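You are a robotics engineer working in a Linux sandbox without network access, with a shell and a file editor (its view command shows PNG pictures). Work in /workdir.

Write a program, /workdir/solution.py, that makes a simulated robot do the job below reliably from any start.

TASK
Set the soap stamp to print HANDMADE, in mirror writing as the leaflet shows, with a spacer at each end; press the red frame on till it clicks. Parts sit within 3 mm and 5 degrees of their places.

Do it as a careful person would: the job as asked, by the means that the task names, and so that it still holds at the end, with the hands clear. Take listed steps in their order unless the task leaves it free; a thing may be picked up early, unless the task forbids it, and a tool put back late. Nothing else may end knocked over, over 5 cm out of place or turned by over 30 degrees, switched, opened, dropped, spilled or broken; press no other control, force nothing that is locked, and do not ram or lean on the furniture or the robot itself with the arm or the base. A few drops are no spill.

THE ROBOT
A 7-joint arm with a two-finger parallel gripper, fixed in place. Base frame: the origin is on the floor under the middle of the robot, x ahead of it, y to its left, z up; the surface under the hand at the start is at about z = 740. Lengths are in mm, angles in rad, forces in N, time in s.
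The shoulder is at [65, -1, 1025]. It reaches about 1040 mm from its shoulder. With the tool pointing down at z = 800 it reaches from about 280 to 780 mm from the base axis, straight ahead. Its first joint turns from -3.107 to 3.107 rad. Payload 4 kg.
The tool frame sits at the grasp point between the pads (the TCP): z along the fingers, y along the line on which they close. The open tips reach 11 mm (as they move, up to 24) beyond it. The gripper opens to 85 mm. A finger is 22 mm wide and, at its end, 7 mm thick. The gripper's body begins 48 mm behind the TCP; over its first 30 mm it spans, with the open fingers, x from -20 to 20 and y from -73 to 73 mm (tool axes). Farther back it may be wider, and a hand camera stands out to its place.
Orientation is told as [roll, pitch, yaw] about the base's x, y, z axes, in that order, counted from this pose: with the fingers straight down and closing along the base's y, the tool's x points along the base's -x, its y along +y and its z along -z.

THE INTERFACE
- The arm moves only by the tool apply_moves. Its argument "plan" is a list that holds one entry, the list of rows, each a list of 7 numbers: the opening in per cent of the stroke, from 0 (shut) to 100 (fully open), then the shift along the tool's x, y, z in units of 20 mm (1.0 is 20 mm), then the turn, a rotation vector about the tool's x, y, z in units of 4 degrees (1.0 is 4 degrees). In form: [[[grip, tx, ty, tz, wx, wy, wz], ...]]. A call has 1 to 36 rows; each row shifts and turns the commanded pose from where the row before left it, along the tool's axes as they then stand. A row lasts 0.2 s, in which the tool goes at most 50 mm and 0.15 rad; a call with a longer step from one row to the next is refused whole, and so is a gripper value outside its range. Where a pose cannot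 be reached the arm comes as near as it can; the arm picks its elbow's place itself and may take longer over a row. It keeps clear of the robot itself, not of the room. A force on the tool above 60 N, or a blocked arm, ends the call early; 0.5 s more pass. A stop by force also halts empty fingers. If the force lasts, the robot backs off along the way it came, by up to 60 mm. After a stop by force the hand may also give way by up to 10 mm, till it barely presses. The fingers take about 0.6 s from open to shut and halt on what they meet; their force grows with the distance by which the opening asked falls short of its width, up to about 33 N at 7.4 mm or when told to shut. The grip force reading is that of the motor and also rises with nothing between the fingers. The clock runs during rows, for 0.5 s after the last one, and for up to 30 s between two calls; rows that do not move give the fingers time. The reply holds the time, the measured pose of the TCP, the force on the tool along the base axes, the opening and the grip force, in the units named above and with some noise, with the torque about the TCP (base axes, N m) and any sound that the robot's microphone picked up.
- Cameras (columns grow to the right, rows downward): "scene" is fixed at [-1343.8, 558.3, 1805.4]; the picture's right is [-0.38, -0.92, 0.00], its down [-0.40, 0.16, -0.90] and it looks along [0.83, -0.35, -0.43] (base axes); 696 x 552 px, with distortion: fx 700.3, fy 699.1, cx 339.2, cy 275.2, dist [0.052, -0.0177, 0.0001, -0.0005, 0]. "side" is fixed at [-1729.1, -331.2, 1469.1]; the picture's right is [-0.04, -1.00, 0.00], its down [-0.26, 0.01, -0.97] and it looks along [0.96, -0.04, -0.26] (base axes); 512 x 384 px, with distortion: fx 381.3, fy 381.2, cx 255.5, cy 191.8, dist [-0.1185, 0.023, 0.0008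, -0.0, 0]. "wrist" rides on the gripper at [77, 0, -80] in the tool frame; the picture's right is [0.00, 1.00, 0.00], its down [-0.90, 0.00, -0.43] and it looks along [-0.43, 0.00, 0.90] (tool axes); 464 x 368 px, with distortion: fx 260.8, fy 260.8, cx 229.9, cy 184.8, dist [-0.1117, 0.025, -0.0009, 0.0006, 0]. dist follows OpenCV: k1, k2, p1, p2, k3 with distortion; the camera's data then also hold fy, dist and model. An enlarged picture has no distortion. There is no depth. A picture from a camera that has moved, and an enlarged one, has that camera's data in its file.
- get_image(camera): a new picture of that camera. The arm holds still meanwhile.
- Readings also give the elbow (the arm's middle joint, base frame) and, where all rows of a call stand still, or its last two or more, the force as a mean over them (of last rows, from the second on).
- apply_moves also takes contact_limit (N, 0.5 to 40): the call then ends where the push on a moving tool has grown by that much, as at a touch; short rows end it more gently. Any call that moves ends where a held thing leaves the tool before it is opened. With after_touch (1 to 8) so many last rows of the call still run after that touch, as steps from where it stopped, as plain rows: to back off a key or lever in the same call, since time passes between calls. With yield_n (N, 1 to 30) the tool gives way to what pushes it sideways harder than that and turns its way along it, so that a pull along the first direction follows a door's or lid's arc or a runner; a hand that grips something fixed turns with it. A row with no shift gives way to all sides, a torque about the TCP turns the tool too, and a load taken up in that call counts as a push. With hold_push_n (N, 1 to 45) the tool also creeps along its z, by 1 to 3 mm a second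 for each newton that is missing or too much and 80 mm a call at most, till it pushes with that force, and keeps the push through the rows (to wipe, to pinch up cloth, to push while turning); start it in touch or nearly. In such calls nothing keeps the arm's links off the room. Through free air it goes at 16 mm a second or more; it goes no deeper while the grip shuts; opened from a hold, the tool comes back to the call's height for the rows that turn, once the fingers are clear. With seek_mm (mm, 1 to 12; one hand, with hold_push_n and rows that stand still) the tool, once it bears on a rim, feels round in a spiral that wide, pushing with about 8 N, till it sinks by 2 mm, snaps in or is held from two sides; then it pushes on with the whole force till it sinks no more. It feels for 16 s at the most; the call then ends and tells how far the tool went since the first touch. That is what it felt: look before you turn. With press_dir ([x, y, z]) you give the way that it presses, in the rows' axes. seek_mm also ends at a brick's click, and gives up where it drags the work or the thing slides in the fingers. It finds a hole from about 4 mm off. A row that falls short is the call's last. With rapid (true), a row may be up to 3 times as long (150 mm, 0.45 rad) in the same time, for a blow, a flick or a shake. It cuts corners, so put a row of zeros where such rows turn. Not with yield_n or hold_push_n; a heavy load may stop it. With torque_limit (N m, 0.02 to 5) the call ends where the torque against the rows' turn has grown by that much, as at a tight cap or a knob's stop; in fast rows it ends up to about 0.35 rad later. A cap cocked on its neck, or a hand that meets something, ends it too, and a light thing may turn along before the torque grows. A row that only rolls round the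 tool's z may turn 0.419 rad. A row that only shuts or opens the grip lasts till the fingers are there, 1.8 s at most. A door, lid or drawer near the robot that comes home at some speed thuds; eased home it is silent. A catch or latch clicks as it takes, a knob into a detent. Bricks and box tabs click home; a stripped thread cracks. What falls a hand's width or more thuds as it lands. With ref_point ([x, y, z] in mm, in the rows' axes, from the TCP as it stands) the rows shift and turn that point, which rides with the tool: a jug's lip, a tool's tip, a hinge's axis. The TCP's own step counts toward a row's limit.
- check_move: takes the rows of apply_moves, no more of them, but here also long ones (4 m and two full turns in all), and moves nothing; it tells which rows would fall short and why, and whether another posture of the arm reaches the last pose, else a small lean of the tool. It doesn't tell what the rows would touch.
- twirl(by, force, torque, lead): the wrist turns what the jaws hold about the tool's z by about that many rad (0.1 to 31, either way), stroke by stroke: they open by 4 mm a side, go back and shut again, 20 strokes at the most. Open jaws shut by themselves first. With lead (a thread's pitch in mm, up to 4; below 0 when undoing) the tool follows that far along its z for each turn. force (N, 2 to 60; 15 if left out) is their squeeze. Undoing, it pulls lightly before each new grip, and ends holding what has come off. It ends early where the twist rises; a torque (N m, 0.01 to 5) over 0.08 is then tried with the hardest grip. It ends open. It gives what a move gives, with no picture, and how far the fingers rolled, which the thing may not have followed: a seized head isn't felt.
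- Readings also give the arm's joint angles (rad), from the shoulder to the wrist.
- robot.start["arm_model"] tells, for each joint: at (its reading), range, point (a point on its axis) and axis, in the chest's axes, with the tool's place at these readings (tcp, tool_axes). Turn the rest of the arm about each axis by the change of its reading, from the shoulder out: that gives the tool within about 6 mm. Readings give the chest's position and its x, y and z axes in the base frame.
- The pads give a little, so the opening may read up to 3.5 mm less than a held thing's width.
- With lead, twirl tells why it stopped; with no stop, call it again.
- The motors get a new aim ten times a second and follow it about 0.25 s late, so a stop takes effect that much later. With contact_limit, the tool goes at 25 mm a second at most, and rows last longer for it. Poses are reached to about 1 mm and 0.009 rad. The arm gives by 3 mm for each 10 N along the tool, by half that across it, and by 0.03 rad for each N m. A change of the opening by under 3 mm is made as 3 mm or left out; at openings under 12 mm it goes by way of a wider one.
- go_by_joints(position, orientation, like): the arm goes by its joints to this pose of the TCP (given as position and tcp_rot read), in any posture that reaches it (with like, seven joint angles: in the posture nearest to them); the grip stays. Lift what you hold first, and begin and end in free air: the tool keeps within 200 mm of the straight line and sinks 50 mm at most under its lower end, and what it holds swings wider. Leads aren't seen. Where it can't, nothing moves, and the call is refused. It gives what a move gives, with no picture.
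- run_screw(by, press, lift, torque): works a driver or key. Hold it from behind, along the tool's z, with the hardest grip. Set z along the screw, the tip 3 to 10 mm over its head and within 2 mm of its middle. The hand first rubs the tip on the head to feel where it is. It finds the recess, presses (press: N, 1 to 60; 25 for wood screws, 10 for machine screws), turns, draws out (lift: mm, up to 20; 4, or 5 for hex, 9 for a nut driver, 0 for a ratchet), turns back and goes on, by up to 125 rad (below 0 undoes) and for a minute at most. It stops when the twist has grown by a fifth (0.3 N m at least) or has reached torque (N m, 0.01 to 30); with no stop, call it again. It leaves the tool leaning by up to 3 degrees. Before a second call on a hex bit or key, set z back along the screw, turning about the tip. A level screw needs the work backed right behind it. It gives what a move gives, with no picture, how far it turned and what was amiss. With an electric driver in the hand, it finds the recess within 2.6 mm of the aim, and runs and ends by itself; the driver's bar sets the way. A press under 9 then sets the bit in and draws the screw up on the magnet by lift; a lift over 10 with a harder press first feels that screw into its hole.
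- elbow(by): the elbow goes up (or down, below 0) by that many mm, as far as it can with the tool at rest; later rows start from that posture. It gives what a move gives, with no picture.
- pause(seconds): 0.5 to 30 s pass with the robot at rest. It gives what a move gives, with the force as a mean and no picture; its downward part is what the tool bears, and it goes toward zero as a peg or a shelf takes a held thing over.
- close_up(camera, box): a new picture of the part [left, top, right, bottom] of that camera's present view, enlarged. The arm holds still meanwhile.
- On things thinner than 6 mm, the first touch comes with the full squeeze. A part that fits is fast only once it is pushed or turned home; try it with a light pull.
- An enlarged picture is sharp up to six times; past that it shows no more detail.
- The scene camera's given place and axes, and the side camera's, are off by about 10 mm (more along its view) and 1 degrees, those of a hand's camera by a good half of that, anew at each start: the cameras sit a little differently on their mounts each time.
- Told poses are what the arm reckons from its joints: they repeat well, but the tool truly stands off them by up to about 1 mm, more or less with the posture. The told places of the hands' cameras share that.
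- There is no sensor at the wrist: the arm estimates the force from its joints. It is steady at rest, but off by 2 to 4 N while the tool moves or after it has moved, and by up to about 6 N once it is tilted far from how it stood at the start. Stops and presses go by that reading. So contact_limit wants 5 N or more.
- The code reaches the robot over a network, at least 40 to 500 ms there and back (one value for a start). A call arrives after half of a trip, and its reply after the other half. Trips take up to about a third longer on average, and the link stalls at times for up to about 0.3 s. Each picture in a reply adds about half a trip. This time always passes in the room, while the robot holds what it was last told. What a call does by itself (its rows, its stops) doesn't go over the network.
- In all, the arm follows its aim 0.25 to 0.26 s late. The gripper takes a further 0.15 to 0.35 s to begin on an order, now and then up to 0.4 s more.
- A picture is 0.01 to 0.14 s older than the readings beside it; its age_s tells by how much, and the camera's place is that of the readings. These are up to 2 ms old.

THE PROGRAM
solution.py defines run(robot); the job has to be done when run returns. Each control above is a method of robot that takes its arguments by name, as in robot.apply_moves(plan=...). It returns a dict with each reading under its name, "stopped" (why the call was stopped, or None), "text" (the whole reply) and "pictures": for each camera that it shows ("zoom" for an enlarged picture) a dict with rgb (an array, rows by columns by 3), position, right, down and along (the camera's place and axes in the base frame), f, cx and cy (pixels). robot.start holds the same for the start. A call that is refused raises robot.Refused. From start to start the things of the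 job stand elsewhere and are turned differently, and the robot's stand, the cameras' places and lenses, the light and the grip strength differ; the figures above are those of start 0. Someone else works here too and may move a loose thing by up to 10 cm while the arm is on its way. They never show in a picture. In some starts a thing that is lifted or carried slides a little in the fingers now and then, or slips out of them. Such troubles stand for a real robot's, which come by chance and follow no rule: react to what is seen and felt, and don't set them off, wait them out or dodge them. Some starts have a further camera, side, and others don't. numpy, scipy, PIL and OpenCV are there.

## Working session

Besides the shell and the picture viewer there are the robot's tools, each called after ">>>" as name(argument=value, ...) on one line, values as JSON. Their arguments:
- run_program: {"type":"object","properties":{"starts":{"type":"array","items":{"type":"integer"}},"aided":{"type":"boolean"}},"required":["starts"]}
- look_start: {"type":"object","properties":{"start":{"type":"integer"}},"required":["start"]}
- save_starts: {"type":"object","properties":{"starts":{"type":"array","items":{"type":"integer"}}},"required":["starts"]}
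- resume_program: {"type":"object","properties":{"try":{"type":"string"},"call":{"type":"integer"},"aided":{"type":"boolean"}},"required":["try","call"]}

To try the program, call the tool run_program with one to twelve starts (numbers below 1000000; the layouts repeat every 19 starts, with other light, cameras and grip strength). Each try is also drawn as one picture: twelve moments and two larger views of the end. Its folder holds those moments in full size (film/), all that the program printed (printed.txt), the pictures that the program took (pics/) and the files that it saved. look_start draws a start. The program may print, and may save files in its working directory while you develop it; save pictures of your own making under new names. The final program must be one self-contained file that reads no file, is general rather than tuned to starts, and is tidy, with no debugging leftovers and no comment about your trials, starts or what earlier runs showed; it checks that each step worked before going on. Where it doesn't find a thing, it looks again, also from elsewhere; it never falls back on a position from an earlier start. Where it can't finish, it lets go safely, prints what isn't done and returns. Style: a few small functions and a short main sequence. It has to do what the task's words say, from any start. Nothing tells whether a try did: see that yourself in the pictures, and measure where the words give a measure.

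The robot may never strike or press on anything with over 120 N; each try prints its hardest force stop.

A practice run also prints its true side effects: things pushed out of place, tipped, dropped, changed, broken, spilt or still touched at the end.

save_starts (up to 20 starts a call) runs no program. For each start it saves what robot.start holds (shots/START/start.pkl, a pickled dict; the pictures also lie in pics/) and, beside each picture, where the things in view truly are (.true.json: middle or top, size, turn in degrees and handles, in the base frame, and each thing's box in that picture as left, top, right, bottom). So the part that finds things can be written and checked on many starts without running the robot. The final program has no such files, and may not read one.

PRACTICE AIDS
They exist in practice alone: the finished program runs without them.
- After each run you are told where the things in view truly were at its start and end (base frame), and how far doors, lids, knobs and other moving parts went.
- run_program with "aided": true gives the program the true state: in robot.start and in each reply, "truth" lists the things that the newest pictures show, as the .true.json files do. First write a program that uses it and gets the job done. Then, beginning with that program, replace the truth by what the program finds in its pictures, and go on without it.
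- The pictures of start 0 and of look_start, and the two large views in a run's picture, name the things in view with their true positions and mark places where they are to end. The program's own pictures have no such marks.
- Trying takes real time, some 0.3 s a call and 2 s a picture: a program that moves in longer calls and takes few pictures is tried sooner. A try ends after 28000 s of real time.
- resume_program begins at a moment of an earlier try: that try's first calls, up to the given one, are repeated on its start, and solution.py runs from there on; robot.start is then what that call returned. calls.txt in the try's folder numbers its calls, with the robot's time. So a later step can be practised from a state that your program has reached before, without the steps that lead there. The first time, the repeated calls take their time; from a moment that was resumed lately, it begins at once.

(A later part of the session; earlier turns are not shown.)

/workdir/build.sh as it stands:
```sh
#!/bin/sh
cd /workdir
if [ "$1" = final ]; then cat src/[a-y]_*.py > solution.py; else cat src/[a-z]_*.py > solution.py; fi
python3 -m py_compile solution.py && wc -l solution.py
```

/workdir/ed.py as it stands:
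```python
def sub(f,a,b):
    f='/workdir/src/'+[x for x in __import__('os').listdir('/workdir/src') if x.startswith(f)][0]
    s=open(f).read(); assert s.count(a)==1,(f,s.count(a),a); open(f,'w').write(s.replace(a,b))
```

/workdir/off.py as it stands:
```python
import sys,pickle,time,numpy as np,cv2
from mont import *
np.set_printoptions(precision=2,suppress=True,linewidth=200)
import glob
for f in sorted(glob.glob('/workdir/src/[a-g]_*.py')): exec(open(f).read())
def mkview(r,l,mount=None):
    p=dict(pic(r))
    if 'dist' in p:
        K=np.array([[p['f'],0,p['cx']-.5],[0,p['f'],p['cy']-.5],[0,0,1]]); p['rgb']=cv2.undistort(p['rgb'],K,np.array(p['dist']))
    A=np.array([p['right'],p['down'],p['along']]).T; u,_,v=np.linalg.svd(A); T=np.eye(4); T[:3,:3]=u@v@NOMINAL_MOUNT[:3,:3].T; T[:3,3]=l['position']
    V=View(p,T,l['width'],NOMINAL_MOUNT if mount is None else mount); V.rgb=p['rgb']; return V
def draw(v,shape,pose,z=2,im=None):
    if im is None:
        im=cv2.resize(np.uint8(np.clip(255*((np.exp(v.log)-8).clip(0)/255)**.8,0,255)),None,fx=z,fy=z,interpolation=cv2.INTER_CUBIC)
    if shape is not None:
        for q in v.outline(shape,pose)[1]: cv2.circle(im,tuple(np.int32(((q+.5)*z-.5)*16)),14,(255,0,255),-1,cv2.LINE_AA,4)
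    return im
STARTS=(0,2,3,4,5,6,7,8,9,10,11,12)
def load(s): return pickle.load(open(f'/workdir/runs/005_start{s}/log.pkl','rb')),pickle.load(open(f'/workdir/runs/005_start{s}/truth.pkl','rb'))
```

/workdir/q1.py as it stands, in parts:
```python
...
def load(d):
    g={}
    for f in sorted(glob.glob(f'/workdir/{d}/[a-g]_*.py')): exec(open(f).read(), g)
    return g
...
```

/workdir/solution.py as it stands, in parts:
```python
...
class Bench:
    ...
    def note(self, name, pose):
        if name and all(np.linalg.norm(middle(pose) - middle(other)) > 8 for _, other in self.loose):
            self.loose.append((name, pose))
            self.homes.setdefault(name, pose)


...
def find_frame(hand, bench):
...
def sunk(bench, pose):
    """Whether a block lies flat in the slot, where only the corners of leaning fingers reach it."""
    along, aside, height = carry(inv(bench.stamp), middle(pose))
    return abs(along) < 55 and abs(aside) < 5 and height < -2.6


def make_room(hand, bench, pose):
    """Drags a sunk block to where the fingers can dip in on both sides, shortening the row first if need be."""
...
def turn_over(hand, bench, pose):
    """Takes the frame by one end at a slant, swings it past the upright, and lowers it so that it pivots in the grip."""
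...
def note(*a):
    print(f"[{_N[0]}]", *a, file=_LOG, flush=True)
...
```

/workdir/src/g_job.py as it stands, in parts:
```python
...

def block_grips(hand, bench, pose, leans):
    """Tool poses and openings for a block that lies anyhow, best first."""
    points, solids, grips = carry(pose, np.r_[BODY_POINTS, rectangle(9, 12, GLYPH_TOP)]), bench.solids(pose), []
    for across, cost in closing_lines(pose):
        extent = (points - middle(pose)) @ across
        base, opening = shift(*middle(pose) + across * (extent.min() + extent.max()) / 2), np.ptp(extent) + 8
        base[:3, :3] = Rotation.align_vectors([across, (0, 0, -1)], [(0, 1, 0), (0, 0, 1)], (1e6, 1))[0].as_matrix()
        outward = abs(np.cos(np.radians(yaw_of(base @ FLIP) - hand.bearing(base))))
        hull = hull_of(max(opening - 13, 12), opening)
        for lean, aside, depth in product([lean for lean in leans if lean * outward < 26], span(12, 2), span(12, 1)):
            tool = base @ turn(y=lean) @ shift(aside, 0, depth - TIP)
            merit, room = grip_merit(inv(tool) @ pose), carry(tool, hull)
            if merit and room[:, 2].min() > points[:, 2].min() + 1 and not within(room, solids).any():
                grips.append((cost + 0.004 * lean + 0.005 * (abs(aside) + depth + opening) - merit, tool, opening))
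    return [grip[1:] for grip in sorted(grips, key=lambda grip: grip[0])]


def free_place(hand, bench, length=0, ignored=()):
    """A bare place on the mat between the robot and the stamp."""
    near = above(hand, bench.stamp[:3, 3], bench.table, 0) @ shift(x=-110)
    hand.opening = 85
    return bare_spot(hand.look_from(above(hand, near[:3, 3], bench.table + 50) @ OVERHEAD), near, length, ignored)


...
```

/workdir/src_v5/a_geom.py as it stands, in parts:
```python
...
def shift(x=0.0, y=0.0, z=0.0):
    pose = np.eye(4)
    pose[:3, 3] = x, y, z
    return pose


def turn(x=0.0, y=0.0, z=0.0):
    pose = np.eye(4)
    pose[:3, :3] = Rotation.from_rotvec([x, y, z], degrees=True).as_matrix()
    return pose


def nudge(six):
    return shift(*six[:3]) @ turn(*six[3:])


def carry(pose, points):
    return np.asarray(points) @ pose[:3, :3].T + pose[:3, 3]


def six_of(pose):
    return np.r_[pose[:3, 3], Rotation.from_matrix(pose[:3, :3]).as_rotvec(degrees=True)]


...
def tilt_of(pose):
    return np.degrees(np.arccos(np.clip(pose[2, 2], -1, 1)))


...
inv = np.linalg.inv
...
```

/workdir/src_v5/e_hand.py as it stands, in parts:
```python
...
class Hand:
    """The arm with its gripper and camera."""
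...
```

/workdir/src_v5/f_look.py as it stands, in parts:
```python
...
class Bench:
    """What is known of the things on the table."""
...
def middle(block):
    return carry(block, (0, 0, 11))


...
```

```bash
cd /workdir; grep -a "measure_stamp\|MOUNT" runs/037_start3/dbg.txt | tail -3 | cut -c1-200; cat > q9.py <<'EOF'
import pickle, numpy as np, importlib.util, sys
src = "".join(open(f"src/{f}").read() for f in ["a_geom.py","b_shapes.py","c_view.py","d_find.py","e_hand.py","f_look.py","g_job.py"])
exec(src)
class R: pass
r = R(); r.start = pickle.load(open("shots/3/start.pkl","rb"))
hand = Hand(r); bench = Bench()
bench.stamp = shift(515.3, 425.6, 763.6) @ turn(z=-60); bench.count = 7
for six in ([540.97,393.63,760.39,52.57,-32.1,-56.15],[541.2,393.81,760.69,53.75,-32.32,-55.14]):
    pose = nudge(np.array(six))
    print(six_of(inv(bench.stamp) @ pose).round(1), carry(inv(bench.stamp), middle(pose)).round(1), tilt_of(pose))
    for leans in [(0,), (12,), (25,), (38,), (52,), (-12,), (-25,)]:
        print(leans, len(block_grips(hand, bench, pose, leans)))
EOF
python3 q9.py; grep -n "def nudge" -A8 src/a_geom.py; ls runs/037_start3/pics | wc -l
```

```text
[27] MOUNT [ 2.52 -3.85 -7.6   0.19  0.3   0.22] [515.5  425.42 763.2    0.     0.   -60.54]
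[40.5  6.2 -3.2 58.8 -1.4 -1.7] [40.1 -3.2  2.5] 58.860851862909584
(0,) 0
(12,) 0
(25,) 0
(38,) 0
(52,) 0
(-12,) 0
(-25,) 0
[40.5  6.5 -2.9 60.  -1.1 -0.9] [40.2 -3.   2.6] 60.01946937836148
(0,) 0
(12,) 0
(25,) 0
(38,) 0
(52,) 0
(-12,) 0
(-25,) 0
41:def nudge(six):
42-    return shift(*six[:3]) @ turn(*six[3:])
43-
44-
45-def carry(pose, points):
46-    return np.asarray(points) @ pose[:3, :3].T + pose[:3, 3]
47-
48-
49-def six_of(pose):
472
```

```bash
cd /workdir; cat ov.py; python3 ov.py 037_start3 283,287,289,291
```

```text
from off import *
def rec(d):
    R=pickle.load(open(f'/workdir/runs/{d}/rec.pkl','rb')); V={}
    for r in R:
        if r[0]=='view': V[r[1]]=r
    return R,V
def getview(V,i,mount=None):
    _,_,p,tool,w,m=V[i]; v=View(p,tool,w,m if mount is None else mount); v.id=i; return v
if __name__=='__main__':
    R,V=rec(sys.argv[1]); ids=[int(x) for x in sys.argv[2].split(',')]; ims=[]
    for i in ids:
        F=[r for r in R if r[0]=='fit' and r[1]==i]; v=getview(V,i)
        im=draw(v,None,None,1)
        if F: im=draw(v,SHAPES[F[-1][2]],F[-1][3],1,im)
        ims.append(lab(im,f'{i}'+(f' {F[-1][2]} {F[-1][4]:.2f}' if F else '')))
    montage(ims,min(4,len(ims)),'v/a.png')
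```

View /workdir/v/a.png

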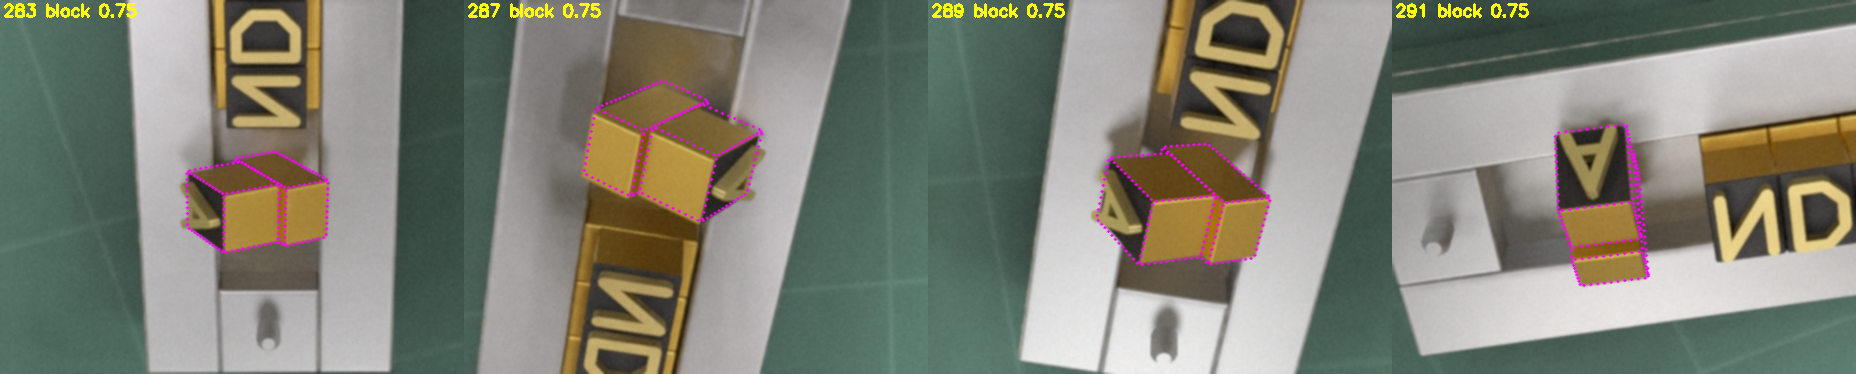

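```bash
cd /workdir; grep -ac "cannot be gripped" runs/*/dbg.txt 2>/dev/null | grep -v ":0"; grep -a -A14 "^\[437\] > stand_up" runs/037_start3/dbg.txt | sed 's/  */ /g' | cut -c1-170; cat >> q9.py <<'EOF'
import inspect
code = src[src.index("def block_grips"):src.index("def free_place")]
for margin in (8, 6, 5, 4, 3):
    exec(code.replace("np.ptp(extent) + 8", f"np.ptp(extent) + {margin}"))
    pose = nudge(np.array([540.97,393.63,760.39,52.57,-32.1,-56.15]))
    g = block_grips(hand, bench, pose, (0, 25))
    print(margin, len(g), [(six_of(inv(bench.stamp) @ t).round(0), round(o,1)) for t, o in g[:1]])
EOF
python3 q9.py | tail -5; grep -n "def finger_boxes" -A14 src/*.py
```

```text
runs/018_start18/dbg.txt:1
runs/037_start3/dbg.txt:6
[437] > stand_up [541.2 393.81 760.69 53.75 -32.32 -55.14] real 1037
[438] move 3 [456.6 326.6 949.1] miss [ 0.11 -0.42 0.1 -0.11 -0.11 0. ] F [0.6, -1.5, 1.7] w 85.1 t 983.8 q [-11 81 6 67 89]
[439] < free_place = [435.15 350.2 739.2 0. 0. 0. ]
[440] move 15 [503.2 373.9 893.8] miss [ 0.56 -0.31 0.93 0. -0.23 0.13] F [-0.2, -1.5, 1.1] w 20.0 t 997.6 q [ 15 70 -11 68 -4]
[441] move 5 [502.7 373.4 894.9] miss [-0.04 -0.11 -0.21 -0.08 0.1 -0.14] F [1.5, -2.5, 0.1] w 20.0 t 999.3 q [ 18 101 -8 24 -7]
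[442] move 3 [502.9 373.2 824.8] miss [-0.01 0.16 -0.08 -0.02 0.04 -0.15] F [2.3, -1.4, -0.5] w 20.0 t 1000.7 q [ 14 105 -10 14 -6]
[442] > take [ 515.95 380.26 793.01 -164.99 -42.38 -36.75] [ 12.31 0. 41.41 -107.27 -107.27 33.85] 9 real 1054
[443] move 7 7 [510.7 377.4 805.4] miss [-0.18 0.06 0.25 -0.02 0.04 -0.15] F [1.2, -0.4, -1.7] w 20.0 t 1002.8 q [ 13 103 -10 12 -6]
[444] move 13 7 [516.1 380.6 792. ] miss [-0.16 -0.24 1.04 -0.02 0.04 -0.15] F [0.9, -1.2, 1.1] w 20.0 t 1006.1 q [ 13 103 -10 11 -6]
[445] move 4 [516.2 380.6 791.9] miss [-0.12 -0.19 1.17 -0.02 0.04 -0.15] F [0.7, -1.3, -0.1] w 20.0 t 1007.6 q [ 13 103 -10 11 -6]
[446] move 3 [516.2 380.6 792. ] miss [-0.08 -0.19 1.08 -0.02 0.04 -0.15] F [0.8, -1.2, 0.1] w 11.8 t 1009.4 q [ 13 103 -10 11 -6]
[447] move 3 12 [515.9 380.5 800.2] miss [-0.28 -0.24 0.77 -0.02 0.04 -0.15] F [0.0, -1.3, -1.1] w 11.8 t 1010.8 q [ 13 102 -10 12 -6]
[448] move 4 [515.8 380.4 831.1] miss [-0.27 -0.2 0.43 -0.02 0.04 -0.15] F [2.6, -1.4, 0.2] w 11.8 t 1012.3 q [ 14 102 -9 16 -6]
[448] > put_down [ 441.91 342.96 782.75 -151.04 65.64 37.66] real 1065
[449] move 18 [442.7 343.5 831.5] miss [ 0.1 -0.95 -0.11 -0.1 0.1 0.03] F [2.3, -2.1, 0.3] w 11.8 t 1016.6 q [ 20 86 -44 67 -45]
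8 0 []
6 344 [(array([  40.,   -3.,   30., -125.,  129.,   -0.]), np.float64(17.8))]
5 344 [(array([  40.,   -3.,   30., -125.,  129.,   -0.]), np.float64(16.8))]
4 344 [(array([  40.,   -3.,   30., -125.,  129.,   -0.]), np.float64(15.8))]
3 344 [(array([  40.,   -3.,   30., -125.,  129.,   -0.]), np.float64(14.8))]
src/c_view.py:7:def finger_boxes(width):
src/c_view.py-8-    """The room that the gripper takes at this opening, in the tool's axes."""
src/c_view.py-9-    tip = TIP - max(0, width - 25) ** 2 / 270
src/c_view.py-10-    parts = [(11, 0, 7.5, tip), (11, 4, 17, tip - 12), (12, 10, 30, tip - 38), (19, 6, 65, tip - 60)]
src/c_view.py-11-    return np.array([[[-x, y0, -70], [x, y1, z]] for x, near, far, z in parts
src/c_view.py-12-                     for y0, y1 in ((width / 2 + near, width / 2 + far), (-width / 2 - far, -width / 2 - near))])
src/c_view.py-13-
src/c_view.py-14-
src/c_view.py-15-class View:
src/c_view.py-16-    """An undistorted picture from the hand camera, with the tool's pose at that moment."""
src/c_view.py-17-
src/c_view.py-18-    def __init__(self, picture, tool, width, mount):
src/c_view.py-19-        self.log = np.log(cv2.GaussianBlur(np.float32(picture["rgb"]), (0, 0), 0.8) + 8)
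src/c_view.py-20-        self.lens = np.array([[picture["f"], 0, picture["cx"] - 0.5], [0, picture["f"], picture["cy"] - 0.5], [0, 0, 1]])
src/c_view.py-21-        self.tool, self.mount, self.screens = tool, mount, [(tool, finger_boxes(width))]
```

```bash
cd /workdir; python3 - <<'EOF'
from ed import sub
sub('g', 'def block_grips(hand, bench, pose, leans):', 'def block_grips(hand, bench, pose, leans, play):')
sub('g', 'np.ptp(extent) + 8', 'np.ptp(extent) + play')
sub('g', '''        grips = block_grips(hand, bench, pose, leans)
        if not grips and sunk(bench, pose):
            return make_room(hand, bench, pose)
        if not grips:
''', '''        grips = block_grips(hand, bench, pose, leans, 8)
        if not grips and sunk(bench, pose):
            return make_room(hand, bench, pose)
        grips = grips or block_grips(hand, bench, pose, leans, 4)
        if not grips:
''')
EOF
cat > flip2.py <<'EOF'


_fetch0 = fetch_frame
def fetch_frame(hand, bench):
    if "frame" not in bench.homes:
        pose = find_frame(hand, bench); bench.homes["frame"] = pose
        turn_over(hand, bench, pose); note("NOTE flipped for practice"); return False
    return _fetch0(hand, bench)
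EOF
./build.sh; cat flip2.py >> solution.py; grep -n "block_grips" src/*.py
```

```text
1308 solution.py
src/g_job.py:129:def block_grips(hand, bench, pose, leans, play):
src/g_job.py:187:        grips = block_grips(hand, bench, pose, leans, 8)
src/g_job.py:190:        grips = grips or block_grips(hand, bench, pose, leans, 4)
```

>>> run_program(starts=[6,11,14,17])

```text
start 6: the program ran to its end; ended at 786 s after 518 calls; force stops 0; side effects: none; picture: runs/038_start6/film.png
truly, at the start (base frame, mm): steel stamp block middle [438.0, 405.0, 755.0], turned 64.0 degrees; letter e block middle [589.0, 256.0, 756.0], turned -37.0 degrees; letter d block middle [556.0, 213.0, 756.0], turned -37.0 degrees; letter a block middle [623.0, 162.0, 756.0], turned -37.0 degrees; letter m block middle [522.0, 307.0, 756.0], turned -37.0 degrees; letter d block middle [656.0, 205.0, 756.0], turned -37.0 degrees; letter n block middle [490.0, 264.0, 756.0], turned -37.0 degrees; letter a block middle [623.0, 230.0, 756.0], turned -37.0 degrees; letter h block middle [590.0, 187.0, 756.0], turned -37.0 degrees; blank spacer middle [196.0, 551.0, 755.0], turned -62.0 degrees; blank spacer middle [224.0, 498.0, 755.0], turned -62.0 degrees; red keeper frame middle [258.0, 551.0, 749.0], turned -62.0 degrees; frame tray middle [236.0, 539.0, 745.0], turned -62.0 degrees
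truly, at the end (base frame, mm): steel stamp block middle [439.0, 406.0, 755.0], turned 64.0 degrees; letter e block middle [457.0, 443.0, 766.0], turned -116.0 degrees; letter d block middle [452.0, 432.0, 766.0], turned -116.0 degrees; letter a block middle [426.0, 379.0, 766.0], turned -116.0 degrees; letter m block middle [442.0, 411.0, 766.0], turned -116.0 degrees; letter d block middle [437.0, 400.0, 766.0], turned -116.0 degrees; letter n block middle [431.0, 390.0, 766.0], turned -116.0 degrees; letter a block middle [447.0, 421.0, 766.0], turned -116.0 degrees; letter h block middle [421.0, 368.0, 766.0], turned -116.0 degrees; blank spacer middle [416.0, 357.0, 765.0], turned -116.0 degrees; blank spacer middle [462.0, 453.0, 765.0], turned -116.0 degrees; red keeper frame middle [439.0, 406.0, 769.0], turned -116.0 degrees; letter l block middle [556.0, 281.0, 756.0], turned -37.0 degrees; letter t block middle [523.0, 238.0, 756.0], turned -37.0 degrees; type tray middle [573.0, 234.0, 745.0], turned -37.0 degrees; leaflet middle [585.0, 634.0, 873.0], turned -57.0 degrees

start 11: the program ran to its end; ended at 781 s after 499 calls; force stops 0; side effects: none; picture: runs/038_start11/film.png
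truly, at the start (base frame, mm): steel stamp block middle [530.0, 426.0, 755.0], turned -35.0 degrees; letter e block middle [698.0, 281.0, 756.0], turned -44.0 degrees; letter d block middle [660.0, 242.0, 756.0], turned -44.0 degrees; letter a block middle [721.0, 184.0, 756.0], turned -44.0 degrees; letter m block middle [637.0, 340.0, 756.0], turned -44.0 degrees; letter d block middle [758.0, 223.0, 756.0], turned -44.0 degrees; letter n block middle [600.0, 301.0, 756.0], turned -44.0 degrees; letter a block middle [728.0, 252.0, 756.0], turned -44.0 degrees; letter h block middle [690.0, 213.0, 756.0], turned -44.0 degrees; blank spacer middle [304.0, 551.0, 755.0], turned -8.0 degrees; blank spacer middle [363.0, 542.0, 755.0], turned -8.0 degrees; red keeper frame middle [341.0, 601.0, 749.0], turned -8.0 degrees
truly, at the end (base frame, mm): steel stamp block middle [530.0, 426.0, 755.0], turned -35.0 degrees; letter e block middle [497.0, 448.0, 766.0], turned -35.0 degrees; letter d block middle [506.0, 442.0, 766.0], turned -35.0 degrees; letter a block middle [556.0, 408.0, 766.0], turned -35.0 degrees; letter m block middle [526.0, 428.0, 766.0], turned -35.0 degrees; letter d block middle [536.0, 421.0, 766.0], turned -35.0 degrees; letter n block middle [546.0, 415.0, 766.0], turned -35.0 degrees; letter a block middle [516.0, 435.0, 766.0], turned -35.0 degrees; letter h block middle [565.0, 402.0, 766.0], turned -35.0 degrees; blank spacer middle [575.0, 395.0, 765.0], turned -35.0 degrees; blank spacer middle [487.0, 455.0, 765.0], turned -35.0 degrees; red keeper frame middle [530.0, 426.0, 769.0], turned -35.0 degrees; letter l block middle [667.0, 310.0, 756.0], turned -44.0 degrees; letter t block middle [630.0, 272.0, 756.0], turned -44.0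 degrees; type tray middle [679.0, 262.0, 745.0], turned -44.0 degrees; frame tray middle [338.0, 576.0, 745.0], turned -8.0 degrees

start 14: the program ran to its end; ended at 974 s after 528 calls; force stops 0; side effects: none; picture: runs/038_start14/film.png
truly, at the start (base frame, mm): steel stamp block middle [417.0, 472.0, 755.0], turned -134.0 degrees; letter e block middle [564.0, 283.0, 756.0], turned -45.0 degrees; letter d block middle [526.0, 244.0, 756.0], turned -45.0 degrees; letter a block middle [585.0, 185.0, 756.0], turned -45.0 degrees; letter m block middle [505.0, 342.0, 756.0], turned -45.0 degrees; letter d block middle [623.0, 223.0, 756.0], turned -45.0 degrees; letter n block middle [466.0, 304.0, 756.0], turned -45.0 degrees; letter a block middle [594.0, 253.0, 756.0], turned -45.0 degrees; letter h block middle [555.0, 215.0, 756.0], turned -45.0 degrees; blank spacer middle [188.0, 652.0, 755.0], turned -59.0 degrees; blank spacer middle [219.0, 601.0, 755.0], turned -59.0 degrees; red keeper frame middle [251.0, 655.0, 749.0], turned -59.0 degrees; frame tray middle [229.0, 642.0, 745.0], turned -59.0 degrees; washcloth middle [41.0, 772.0, 761.0], its own corners [[114.0, 765.0, 743.0], [9.0, 746.0, 743.0], [-89.0, 804.0, 749.0], [127.0, 864.0, 745.0]], 40% lying open
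truly, at the end (base frame, mm): steel stamp block middle [418.0, 472.0, 755.0], turned -134.0 degrees; letter e block middle [447.0, 502.0, 766.0], turned -134.0 degrees; letter d block middle [439.0, 494.0, 766.0], turned -134.0 degrees; letter a block middle [398.0, 451.0, 766.0], turned -134.0 degrees; letter m block middle [423.0, 477.0, 766.0], turned -134.0 degrees; letter d block middle [414.0, 468.0, 766.0], turned -134.0 degrees; letter n block middle [406.0, 460.0, 766.0], turned -134.0 degrees; letter a block middle [431.0, 485.0, 766.0], turned -134.0 degrees; letter h block middle [390.0, 442.0, 766.0], turned -134.0 degrees; blank spacer middle [380.0, 434.0, 765.0], turned -134.0 degrees; blank spacer middle [455.0, 511.0, 765.0], turned -134.0 degrees; red keeper frame middle [418.0, 472.0, 769.0], turned -134.0 degrees; letter l block middle [534.0, 312.0, 756.0], turned -45.0 degrees; letter t block middle [496.0, 274.0, 756.0], turned -45.0 degrees; leaflet middle [631.0, 637.0, 873.0], turned -30.0 degrees; type tray middle [545.0, 263.0, 745.0], turned -45.0 degrees

start 17: the program ran to its end; ended at 757 s after 524 calls; force stops 0; side effects: none; picture: runs/038_start17/film.png
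truly, at the start (base frame, mm): steel stamp block middle [546.0, 324.0, 755.0], turned -38.0 degrees; letter e block middle [732.0, 174.0, 756.0], turned -53.0 degrees; letter d block middle [689.0, 141.0, 756.0], turned -53.0 degrees; letter a block middle [740.0, 75.0, 756.0], turned -53.0 degrees; letter m block middle [681.0, 241.0, 756.0], turned -53.0 degrees; letter d block middle [783.0, 107.0, 756.0], turned -53.0 degrees; letter n block middle [638.0, 208.0, 756.0], turned -53.0 degrees; letter a block middle [758.0, 141.0, 756.0], turned -53.0 degrees; letter h block middle [715.0, 108.0, 756.0], turned -53.0 degrees; blank spacer middle [332.0, 538.0, 755.0], turned -53.0 degrees; blank spacer middle [368.0, 490.0, 755.0], turned -53.0 degrees; red keeper frame middle [394.0, 547.0, 749.0], turned -53.0 degrees; frame tray middle [374.0, 532.0, 745.0], turned -53.0 degrees; washcloth middle [218.0, 666.0, 761.0], its own corners [[291.0, 659.0, 743.0], [186.0, 640.0, 743.0], [88.0, 698.0, 749.0], [304.0, 758.0, 745.0]], 40% lying open
truly, at the end (base frame, mm): steel stamp block middle [545.0, 323.0, 755.0], turned -39.0 degrees; letter e block middle [512.0, 349.0, 766.0], turned -38.0 degrees; letter d block middle [521.0, 342.0, 766.0], turned -38.0 degrees; letter a block middle [568.0, 305.0, 766.0], turned -39.0 degrees; letter m block middle [540.0, 327.0, 766.0], turned -39.0 degrees; letter d block middle [550.0, 320.0, 766.0], turned -38.0 degrees; letter n block middle [559.0, 312.0, 766.0], turned -39.0 degrees; letter a block middle [531.0, 335.0, 766.0], turned -38.0 degrees; letter h block middle [577.0, 297.0, 766.0], turned -39.0 degrees; blank spacer middle [587.0, 289.0, 765.0], turned -39.0 degrees; blank spacer middle [503.0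, 356.0, 765.0], turned -38.0 degrees; red keeper frame middle [545.0, 323.0, 769.0], turned -38.0 degrees; letter t block middle [664.0, 175.0, 756.0], turned -53.0 degrees; letter l block middle [707.0, 208.0, 756.0], turned -53.0 degrees; type tray middle [711.0, 158.0, 745.0], turned -53.0 degrees; frame tray middle [374.0, 532.0, 745.0], turned -53.0 degrees
Trying again: a part slipped out of the fingers
```

```bash
cd /workdir; grep -ac "> turn_over" runs/038_*/dbg.txt; ./build.sh final; cat src/a_geom.py src/b_shapes.py src/c_view.py src/d_find.py
```

```text
runs/038_start11/dbg.txt:2
runs/038_start14/dbg.txt:2
runs/038_start17/dbg.txt:2
runs/038_start6/dbg.txt:2
1236 solution.py
"""Sets the soap stamp to print HANDMADE and locks the type with the red frame.

Poses are 4x4 matrices in mm and degrees.  A part's origin is the middle of its
underside (the stamp's: of its top), x runs along the row of type and y is a letter's up.
"""
from contextlib import suppress
from itertools import product

import cv2
import numpy as np
from scipy.optimize import least_squares
from scipy.spatial.transform import Rotation

ROW = ["spacer", *reversed("HANDMADE"), "spacer"]
PLACES = [-54.6 + 11.85 * k for k in range(9)] + [53.6]  # along the slot
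STAMP_HEIGHT, SLOT_DEPTH, TRAY_FLOOR = 24, 10, 3.5


class Mishap(Exception):
    """A step went wrong and can be tried again."""


class Stuck(Exception):
    """The job cannot go on."""


# ---------------------------------------------------------------- geometry

def shift(x=0.0, y=0.0, z=0.0):
    pose = np.eye(4)
    pose[:3, 3] = x, y, z
    return pose


def turn(x=0.0, y=0.0, z=0.0):
    pose = np.eye(4)
    pose[:3, :3] = Rotation.from_rotvec([x, y, z], degrees=True).as_matrix()
    return pose


def nudge(six):
    return shift(*six[:3]) @ turn(*six[3:])


def carry(pose, points):
    return np.asarray(points) @ pose[:3, :3].T + pose[:3, 3]


def six_of(pose):
    return np.r_[pose[:3, 3], Rotation.from_matrix(pose[:3, :3]).as_rotvec(degrees=True)]


def yaw_of(pose):
    return np.degrees(np.arctan2(pose[1, 0] - pose[0, 1], pose[0, 0] + pose[1, 1]))


def tilt_of(pose):
    return np.degrees(np.arccos(np.clip(pose[2, 2], -1, 1)))


def wrap(angle):
    return (angle + 180) % 360 - 180


def apart(a, b):
    return np.linalg.norm(a[:2, 3] - b[:2, 3])


def span(reach, step):
    return step * np.arange(-round(reach / step), round(reach / step) + 1)


def grid(reach, step):
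    """Points round the origin, as far as reach along x and y, or along each axis if it has three values."""
    return np.array(list(product(*(span(r, step) for r in (reach if np.ndim(reach) else (reach, reach, 0))))))


def box(length, width, bottom, top):
    return np.array([[-length / 2, -width / 2, bottom], [length / 2, width / 2, top]])


def fill(boxes, step):
    """Points throughout the boxes."""
    return np.array([point for low, high in boxes
                     for point in product(*(np.linspace(a, b, int((b - a) / step) + 2) for a, b in zip(low, high)))])


def within(points, solids):
    """Which points lie in one of the solids; a solid is a pose with boxes."""
    found = np.zeros(len(points), bool)
    for pose, boxes in solids:
        local = carry(inv(pose), points)
        for low, high in boxes:
            found |= ((local > low) & (local < high)).all(1)
    return found


def hidden(points, eye, solids):
    """Which points one of the solids screens from the eye."""
    found = np.zeros(len(points), bool)
    for pose, boxes in solids:
        local, rays = carry(inv(pose), points).T.copy(), pose[:3, :3].T @ (eye - points).T + 1e-9
        t = ((np.reshape(boxes, (-1, 2, 3)) + [[0.05], [-0.05]])[..., None] - local) / rays
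        enters, leaves = t.min(1).max(1), t.max(1).min(1)
        found |= ((enters < leaves) & (leaves > 0)).any(0)
    return found


inv = np.linalg.inv
FLIP = turn(y=180)  # from a part's axes to those of a tool pointing down on it


# ---------------------------------------------------------------- the parts

def rectangle(length, width, z):
    return np.array([[-1, -1, 0], [1, -1, 0], [1, 1, 0], [-1, 1, 0]]) * [length / 2, width / 2, 0] + [0, 0, z]


def loop(corners):
    return list(zip(corners, np.roll(corners, -1, axis=0)))


def box_edges(limits):
    low, high = (rectangle(*2 * limits[1, :2], z) for z in limits[:, 2])
    return loop(low) + loop(high) + list(zip(low, high))


class Shape:
    """A part's edges as points with tangents, its solid boxes, and the colours its edges show in."""

    def __init__(self, edges, step, boxes=(), colours=np.eye(3)):
        points, tangents = [], []
        for a, b in edges:
            length = np.linalg.norm(b - a)
            count = int(round(length / step))
            points += [a + (b - a) * (i + 0.5) / count for i in range(count)]
            tangents += [(b - a) / length] * count
        self.points, self.tangents = np.array(points), np.array(tangents)
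        self.boxes, self.colours = boxes, np.float32(colours)


GLYPH_TOP = 24
GLYPH_STROKES = {  # centre lines in half widths and half heights, as read in print
    "H": [[(-1, -1), (-1, 1)], [(1, -1), (1, 1)], [(-1, 0), (1, 0)]],
    "A": [[(-1, -1), (0, 1), (1, -1)], [(-0.6, -0.3), (0.6, -0.3)]],
    "N": [[(-1, -1), (-1, 1), (1, -1), (1, 1)]],
    "D": [[(-1, -1), (-1, 1), (0.3, 1), (1, 0.5), (1, -0.5), (0.3, -1), (-1, -1)]],
    "M": [[(-1, -1), (-1, 1), (0, -0.38), (1, 1), (1, -1)]],
    "E": [[(1, -1), (-1, -1), (-1, 1), (1, 1)], [(-1, 0), (0.33, 0)]],
    "T": [[(-1, 1), (1, 1)], [(0, 1), (0, -1)]],
    "L": [[(-1, 1), (-1, -1), (1, -1)]],
}


def glyph_picture(letter, yaw, size, scale):
    """The mirrored letter from above, white on black, x along the columns and y along the rows."""
    picture = np.zeros((size, size), np.uint8)
    for stroke in GLYPH_STROKES[letter]:
        line = np.multiply(stroke, (-3.8, 5.25)) @ turn(z=yaw)[:2, :2].T * scale + (size - 1) / 2
        cv2.polylines(picture, [np.int32(np.round(line * 16))], False, 255, round(1.9 * scale), shift=4)
    return picture


def glyph_edges(letter):
    contours, _ = cv2.findContours(glyph_picture(letter, 0, 801, 40), cv2.RETR_LIST, cv2.CHAIN_APPROX_NONE)
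    outlines = [(cv2.approxPolyDP(c, 2, True)[:, 0] - 400) / 40 for c in contours]
    return [edge for o in outlines for edge in loop(np.c_[o, np.full(len(o), GLYPH_TOP)])]


BODY = [box(11.8, 19.8, 0, 9.5), box(11.8, 15, 9.5, 21.5)]
BODY_EDGES = box_edges(BODY[0]) + box_edges(BODY[1])
GLYPH_EDGES = {"spacer": [], **{letter: glyph_edges(letter) for letter in GLYPH_STROKES}}
FACES = {name: Shape(loop(rectangle(11.8, 15, 21.5)) + edges, 0.8) for name, edges in GLYPH_EDGES.items()}
SHAPES = {name: Shape(BODY_EDGES + edges, 1.2, BODY) for name, edges in GLYPH_EDGES.items()}
SHAPES["block"] = SHAPES["spacer"]  # one whose face has not been read
FRAME_BOXES = [*(box(156, 11.5, 0, 9.6) + (0, y, 0) for y in (-14.25, 14.25)),
               *(box(17, 40, 0, 9.6) + (x, 0, 0) for x in (-69.5, 69.5))]
SHAPES["frame"] = Shape(box_edges(box(156, 40, 0, 9.6)) + loop(rectangle(122, 17, 9.6)), 4, FRAME_BOXES)
HOLE = np.array([carry(turn(z=angle), (3, 0, 9.6)) for angle in range(0, 360, 30)])
PEG_HOLES = Shape(loop(HOLE + (70, 0, 0)) + loop(HOLE - (70, 0, 0)), 1)  # they show when the frame lies upside down
STAMP_EDGES = loop(rectangle(160, 52, 0))
STAMP_BOXES = [box(160, 52, -STAMP_HEIGHT, -SLOT_DEPTH),
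               *(box(160, 15.7, -SLOT_DEPTH - 1, 0) + (0, y, 0) for y in (-18.15, 18.15)),
               *(box(19.4, 52, -SLOT_DEPTH - 1, 0) + (x, 0, 0) for x in (-70.3, 70.3)),
               *(box(6, 6, 0, 7) + (x, 0, 0) for x in (-70, 70))]
SHAPES["stamp"] = Shape(STAMP_EDGES + 2 * STAMP_EDGES[1::2], 4, STAMP_BOXES, [[1, -1, 0]])  # the ends count threefold


# ---------------------------------------------------------------- pictures

NOMINAL_MOUNT = shift(77, 0, -80) @ turn(y=-25.474) @ turn(z=90)  # the hand camera in the tool's axes
TIP = 24.4  # how far the nearly shut fingers reach beyond the grasp point


def finger_boxes(width):
    """The room that the gripper takes at this opening, in the tool's axes."""
    tip = TIP - max(0, width - 25) ** 2 / 270
    parts = [(11, 0, 7.5, tip), (11, 4, 17, tip - 12), (12, 10, 30, tip - 38), (19, 6, 65, tip - 60)]
    return np.array([[[-x, y0, -70], [x, y1, z]] for x, near, far, z in parts
                     for y0, y1 in ((width / 2 + near, width / 2 + far), (-width / 2 - far, -width / 2 - near))])


class View:
    """An undistorted picture from the hand camera, with the tool's pose at that moment."""

    def __init__(self, picture, tool, width, mount):
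        self.log = np.log(cv2.GaussianBlur(np.float32(picture["rgb"]), (0, 0), 0.8) + 8)
        self.lens = np.array([[picture["f"], 0, picture["cx"] - 0.5], [0, picture["f"], picture["cy"] - 0.5], [0, 0, 1]])
        self.tool, self.mount, self.screens = tool, mount, [(tool, finger_boxes(width))]

    @property
    def eye(self):
        return (self.tool @ self.mount)[:3, 3]

    def project(self, points):
        pixels = cv2.perspectiveTransform(points.reshape(1, -1, 3), self.lens @ inv(self.tool @ self.mount)[:3])
        return pixels.reshape(*points.shape[:-1], 2) if points.size else points[..., :2]

    def scale(self, point):
        """Pixels to the mm at this point."""
        return self.lens[0, 0] / carry(inv(self.tool @ self.mount), point)[2]

    def shows(self, points):
        pixels = self.project(points)
        inside = ((pixels > 2) & (pixels < np.array(self.log.shape[1::-1]) - 3)).all(1)
        return inside & ~hidden(points, self.eye, self.screens)

    def outline(self, shape, pose):
        """The shape's visible edge points, with their pixels and the edges' normals in the picture."""
        placed = carry(pose, shape.points)
        keep = self.shows(placed) & ~hidden(placed, self.eye, [(pose, shape.boxes)])
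        pixels = self.project(placed[keep])
        along = self.project(carry(pose, shape.points[keep] + 0.1 * shape.tangents[keep])) - pixels
        normals = along[:, ::-1] * (1, -1) / (np.linalg.norm(along, axis=1)[:, None] + 1e-9)
        return shape.points[keep], pixels, normals

    def plan(self, pose, reach, step):
        """Points on a grid in the pose's xy plane, the picture's colours there, and which of them it shows."""
        x, y = np.meshgrid(span(reach, step), span(reach, step))
        points = carry(pose, np.dstack([x, y, 0 * x]))
        return points, sample(self.log, self.project(points)), self.shows(points.reshape(-1, 3)).reshape(x.shape)

    def erase(self, solids):
        """Paints over the solids in a cold colour like the mat's; what is red stays."""
        mask = np.zeros(self.log.shape[:2], np.uint8)
        for pose, boxes in solids:
            for limits in boxes:
                corners = self.project(carry(pose, fill([limits + [[-2], [2]]], 1000)))
                cv2.fillConvexPoly(mask, cv2.convexHull(np.int32(np.round(corners))), 1)
        self.log[(mask > 0) & (tint(self.log)[..., 0] < 0.45)] = 3, 4, 3

    def edge_field(self, colours, blur):
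        """Edge strength, saturating at 1, as a vector at twice the angle of the edge's normal."""
        image = cv2.GaussianBlur(self.log, (0, 0), blur) @ colours.T
        down, right = np.gradient(image * blur, axis=(0, 1))
        energy = (right ** 2 + down ** 2).sum(2) + 0.02 ** 2
        return np.float32(np.dstack([(right ** 2 - down ** 2).sum(2) / energy, (2 * right * down).sum(2) / energy]))


def tint(colours):
    """Red and blue over green."""
    return colours[..., ::2] - colours[..., 1:2]


def sample(image, pixels, border=cv2.BORDER_REPLICATE):
    return np.atleast_3d(cv2.remap(image, np.float32(pixels), None, cv2.INTER_LINEAR, borderMode=border))


def rank(views, shape, poses, offsets=((0, 0, 0),), blur=0.15):
    """Each pose, shifted by the offset at which its edges agree best with the views, and that score; best first."""
    fields = [view.edge_field(shape.colours, max(0.8, blur * view.scale(poses[0][:3, 3]))) for view in views]
    offsets, ranking = np.asarray(offsets), []
    for pose in poses:
        sums, count = np.zeros(len(offsets)), 0
        for view, field in zip(views, fields):
            points, _, normals = view.outline(shape, pose)
            if len(points):
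                seen = sample(field, view.project(carry(pose, points) + offsets[:, None]), cv2.BORDER_CONSTANT)
                wanted = np.c_[normals[:, 0] ** 2 - normals[:, 1] ** 2, 2 * normals.prod(1)]
                sums += seen.reshape(len(offsets), -1) @ wanted.ravel()
            count += max(len(points), len(shape.points) / 4)
        ranking.append((shift(*offsets[sums.argmax()]) @ pose, sums.max() / count))
    return sorted(ranking, key=lambda entry: -entry[1])


def agreement(view, shape, pose, give=0):
    """How well the shape's edges are seen there, or up to give mm aside."""
    return rank([view], shape, [pose], grid(give, 0.3))[0][1]


def trace(view, shape, pose, reach):
    """Visible points of the shape, the strongest edge within reach of each, and the edges' normals per mm."""
    points, pixels, normals = view.outline(shape, pose)
    if not len(points):
        return points, pixels, normals
    scale = view.scale(pose[:3, 3])
    steps = span(np.ceil(reach * scale + 1), 0.5)
    lines = pixels[:, None] + normals[:, None] * steps[:, None]
    sideways = normals[:, None, ::-1] * (1, -1)
    profiles = sum(sample(view.log, lines + k * sideways) for k in (-2, 0, 2)) @ shape.colours.T
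    slope = np.linalg.norm(np.gradient(profiles, axis=1), axis=2)
    peak = np.clip(slope.argmax(1), 1, len(steps) - 2)
    before, top, after = (slope[np.arange(len(peak)), peak + k] for k in (-1, 0, 1))
    found = (top > before) & (top > after)
    offset = steps[peak] + 0.25 * (before - after) / np.minimum(before - 2 * top + after, -1e-9)
    return points[found], (pixels + normals * offset[:, None])[found], normals[found] / scale


def refine(views, shape, pose, slack, reaches=(0.6, 0.3), mount_slack=(0,) * 6, guesses=None):
    """Fits the pose to the edges in the views; slack says how freely each of its six values may change.

    With mount_slack the camera's mount is fitted too, beginning with a guess of the pose for each view.
    """
    slack, mount = np.r_[slack, mount_slack], views[0].mount
    values, guesses = np.zeros(12), guesses or [pose] * len(views)

    def misfits(free):
        values[slack > 0] = free
        for view in views:
            view.mount = mount @ nudge(values[6:])
        fitted = pose @ nudge(values[:6])
        gaps = np.concatenate([((view.project(carry(fitted, points)) - pixels) * normals).sum(1)
                               for view, (points, pixels, normals) in zip(views, traces)])
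        return np.r_[np.sign(gaps) * np.sqrt(np.log1p((3 * gaps / reach) ** 2)), free / slack[slack > 0]]

    for reach in reaches:
        traces = [trace(view, shape, guess, reach) for view, guess in zip(views, guesses)]
        misfits(least_squares(misfits, values[slack > 0], max_nfev=30).x)
        guesses = [pose @ nudge(values[:6])] * len(views)
    return guesses[0]


# ---------------------------------------------------------------- finding parts in a picture

SYMMETRIC = ("H", "N", "spacer", "frame", "stamp")  # the same both ways round
FLAT = (2, 2, 0, 0, 0, 3)  # slack for a part that stands flat on a known level,
LEVEL = (2, 2, 2, 0, 0, 3)  # on an unknown level,
FREE = (3, 3, 3, 5, 5, 5)  # and for one that lies anyhow
MAT_TINT = (-0.36, -0.14)


def without_large(image, size):
    """The image without its bright patches that are more than size pixels across."""
    _, labels, stats, _ = cv2.connectedComponentsWithStats(cv2.erode(np.uint8(image > 0.5), None))
    large = (labels > 0) & (stats[:, 2:4].max(1) > size)[labels]
    return image * (1 - cv2.dilate(np.uint8(large), None, iterations=2))


def beside_mat(colours, shown):
    """Tints counted from the green mat's, which rids them of the camera's colour cast."""
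    tints = tint(colours)
    green = shown & (abs(tints - MAT_TINT).max(2) < 0.2)
    return tints - np.median(np.r_[tints[green], [MAT_TINT] * 100], axis=0)


def best_spot(view, level, size, gap, red=False):
    """The pose on this level where something of this size stands out best from mat and trays, and its score."""
    ahead = (view.tool @ view.mount)[:3, 2]
    points, colours, shown = view.plan(shift(*view.eye + ahead * (level - view.eye[2]) / ahead[2]), 320, 2)
    tints = beside_mat(colours, shown)
    thing = np.where(shown, np.clip((tints @ (1, -0.4) - 0.1) / 0.13, 0, 1), 0.36)  # blue trays count as mat
    redness = np.clip((tints[..., 0] - 0.61) / 0.2, 0, 1) * shown
    wanted = np.where(shown, redness, 0.4) if red else without_large(thing - redness, (max(size) + 60) / 2)
    x, y = np.meshgrid(*[span(max(size) / 2 + gap + 16, 2)] * 2)
    yaws, scores = np.arange(0, 180, 4 if size[0] != size[1] else 180), []
    for cos, sin in zip(np.cos(np.radians(yaws)), np.sin(np.radians(yaws))):
        beyond = np.maximum(abs(x * cos + y * sin) - size[0] / 2, abs(y * cos - x * sin) - size[1] / 2)
        inside, around = (beyond < 0) & (beyond > (-10 if red else -30)), (beyond > gap) & (beyond < gap + 8)
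        scores.append(cv2.filter2D(wanted, -1, inside / inside.sum()) - cv2.filter2D(thing, -1, around / around.sum()))
    k, row, column = np.unravel_index(np.argmax(scores), np.shape(scores))
    return shift(*points[row, column]) @ turn(z=yaws[k]), scores[k][row, column]


def bare_spot(view, near, length, ignored):
    """The place nearest to a pose on the table where the mat is bare all round a line of this length along its y."""
    points, colours, shown = view.plan(near, 150, 2)
    mat = shown & (abs(cv2.blur(beside_mat(colours, shown), (3, 3))).max(2) < 0.16)
    mat |= within(points.reshape(-1, 3), ignored).reshape(mat.shape)
    room = 2 * cv2.distanceTransform(np.pad(np.uint8(mat), 1), cv2.DIST_L2, 5)[1:-1, 1:-1]
    room = cv2.erode(room, np.ones((length // 2 + 1, 1)))
    merit = np.minimum(room, 60) - 0.15 * np.linalg.norm(points - near[:3, 3], axis=2)
    return shift(*points.reshape(-1, 3)[merit.argmax()])


def read_glyph(view, place, reach):
    """The letter that stands within reach of a place, or None, and its pose."""
    scale, size, guesses = 4, 57, []
    brightness = np.exp(view.plan(shift(*place[:3, 3] + (0, 0, GLYPH_TOP)), reach + 7, 1 / scale)[1][..., 0])
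    for letter, yaw in product(GLYPH_STROKES, range(0, 360, 8)):
        glyph = cv2.GaussianBlur(np.float32(glyph_picture(letter, yaw, size, scale)), (0, 0), 1.2)
        _, likeness, _, (column, row) = cv2.minMaxLoc(cv2.matchTemplate(brightness, glyph, cv2.TM_CCOEFF_NORMED))
        spot = place[:3, 3] + (column / scale - reach, row / scale - reach, 0)
        guesses.append((likeness, letter, shift(*spot) @ turn(z=yaw)))
    readings = []
    for likeness, letter, pose in sorted(guesses, key=lambda guess: -guess[0])[:25]:
        pose, score = rank([view], SHAPES[letter], [pose @ turn(z=t) for t in (-3, 0, 3)], grid(0.3, 0.3))[0]
        readings.append(((likeness + score) / 2, letter, pose))
    score, letter, pose = max(readings, key=lambda reading: reading[0])
    return letter if score > 0.7 else None, pose


def settle(views, name, pose, reach, swing, slack=LEVEL):
    """Fits a part that stands flat within reach (mm) and swing (degrees) of a pose.  Returns pose and score."""
    shape, large = SHAPES[name], name in ("stamp", "frame")
    step = 1.5 if large else 0.7
    for reach, step, turns in ((reach, step, span(swing, 1 if large else 4)), (step, step / 3, span(1, 1))):
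        pose, _ = rank(views[-1:], shape, [pose @ turn(z=t) for t in turns], grid(reach, step), blur=step / 2)[0]
    pose = refine(views, shape, pose, slack, (1.5, 0.8) if large else (0.6, 0.3))
    return pose, agreement(views[-1], shape, pose)


def read_block(view, place, reach):
    """The name of the block that stands upright within reach of a place, or None, and its pose."""
    letter, pose = read_glyph(view, place, reach)
    if letter:
        return letter, pose
    pose, score = settle([view], "spacer", place, reach, 90, FLAT)
    red, blue = tint(sample(view.log, view.project(carry(pose, [grid(4, 1) + (0, 0, 22)])))).mean((0, 1))
    return "spacer" if score > 0.5 and abs(red - blue) < 0.3 else None, pose


def triangulate(views, shape, guesses, reach, step, solids):
    """Fits a part that may lie anyhow: in the first view across the line of sight, in the others along it."""
    sight = guesses[0][:3, 3] - views[0].eye
    camera = Rotation.align_vectors([sight], [(0, 0, 1)])[0]
    ranking = rank(views[:1], shape, guesses, camera.apply(grid(reach, step)), blur=step / 2)
    depths = camera.apply(grid((step, step, 25), step))
    ranking = rank(views, shape, [pose for pose, _ in ranking[:150]], depths, blur=step / 2)
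    for view in views:
        view.screens += solids
    poses = [pose for pose, _ in ranking if not within(carry(pose, np.mean(shape.boxes, axis=1)), solids).any()]
    poses = [refine(views, shape, pose, FREE, (step, step / 2, step / 4)) for pose in poses[:15]]
    fits = [(pose, np.mean([agreement(view, shape, pose, 1.2) for view in views])) for pose in poses]
    return max(fits, key=lambda fit: fit[1], default=(None, 0))
```

```bash
cd /workdir; rm -rf src_v6; cp -r src src_v6; python3 -m pyflakes solution.py 2>&1 | head; awk 'length > 121' solution.py | wc -l; grep -n "print(\|open(\|pickle\|truth\|_S\b\|note(" solution.py | grep -v "bench.note\|def note"; python3 - <<'EOF'
import ast, re
s = open("solution.py").read(); t = ast.parse(s)
names = [n.name for n in ast.walk(t) if isinstance(n, (ast.FunctionDef, ast.ClassDef))] + [x.id for n in t.body if isinstance(n, ast.Assign) for tg in n.targets for x in ast.walk(tg) if isinstance(x, ast.Name)]
print([n for n in set(names) if len(re.findall(r"\b%s\b" % n, s)) < 2])
print(sorted(((n.end_lineno - n.lineno + 1, n.name) for n in ast.walk(t) if isinstance(n, ast.FunctionDef)), reverse=True)[:6])
EOF
md5sum solution.py
```

```text
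python3.13: No module named pyflakes
0
1223:            print("Trying again:", mishap)
1233:        print(f"Not done: {why}; {bench.count} of {len(ROW)} blocks are set and the frame is not on")
['run']
[(30, 'stand_up'), (22, 'refine'), (19, 'do_job'), (18, 'turn_over'), (18, 'look_in_hand'), (17, 'measure_stamp')]
47927442896053ee0c9804be8fa21ba2  solution.py
```

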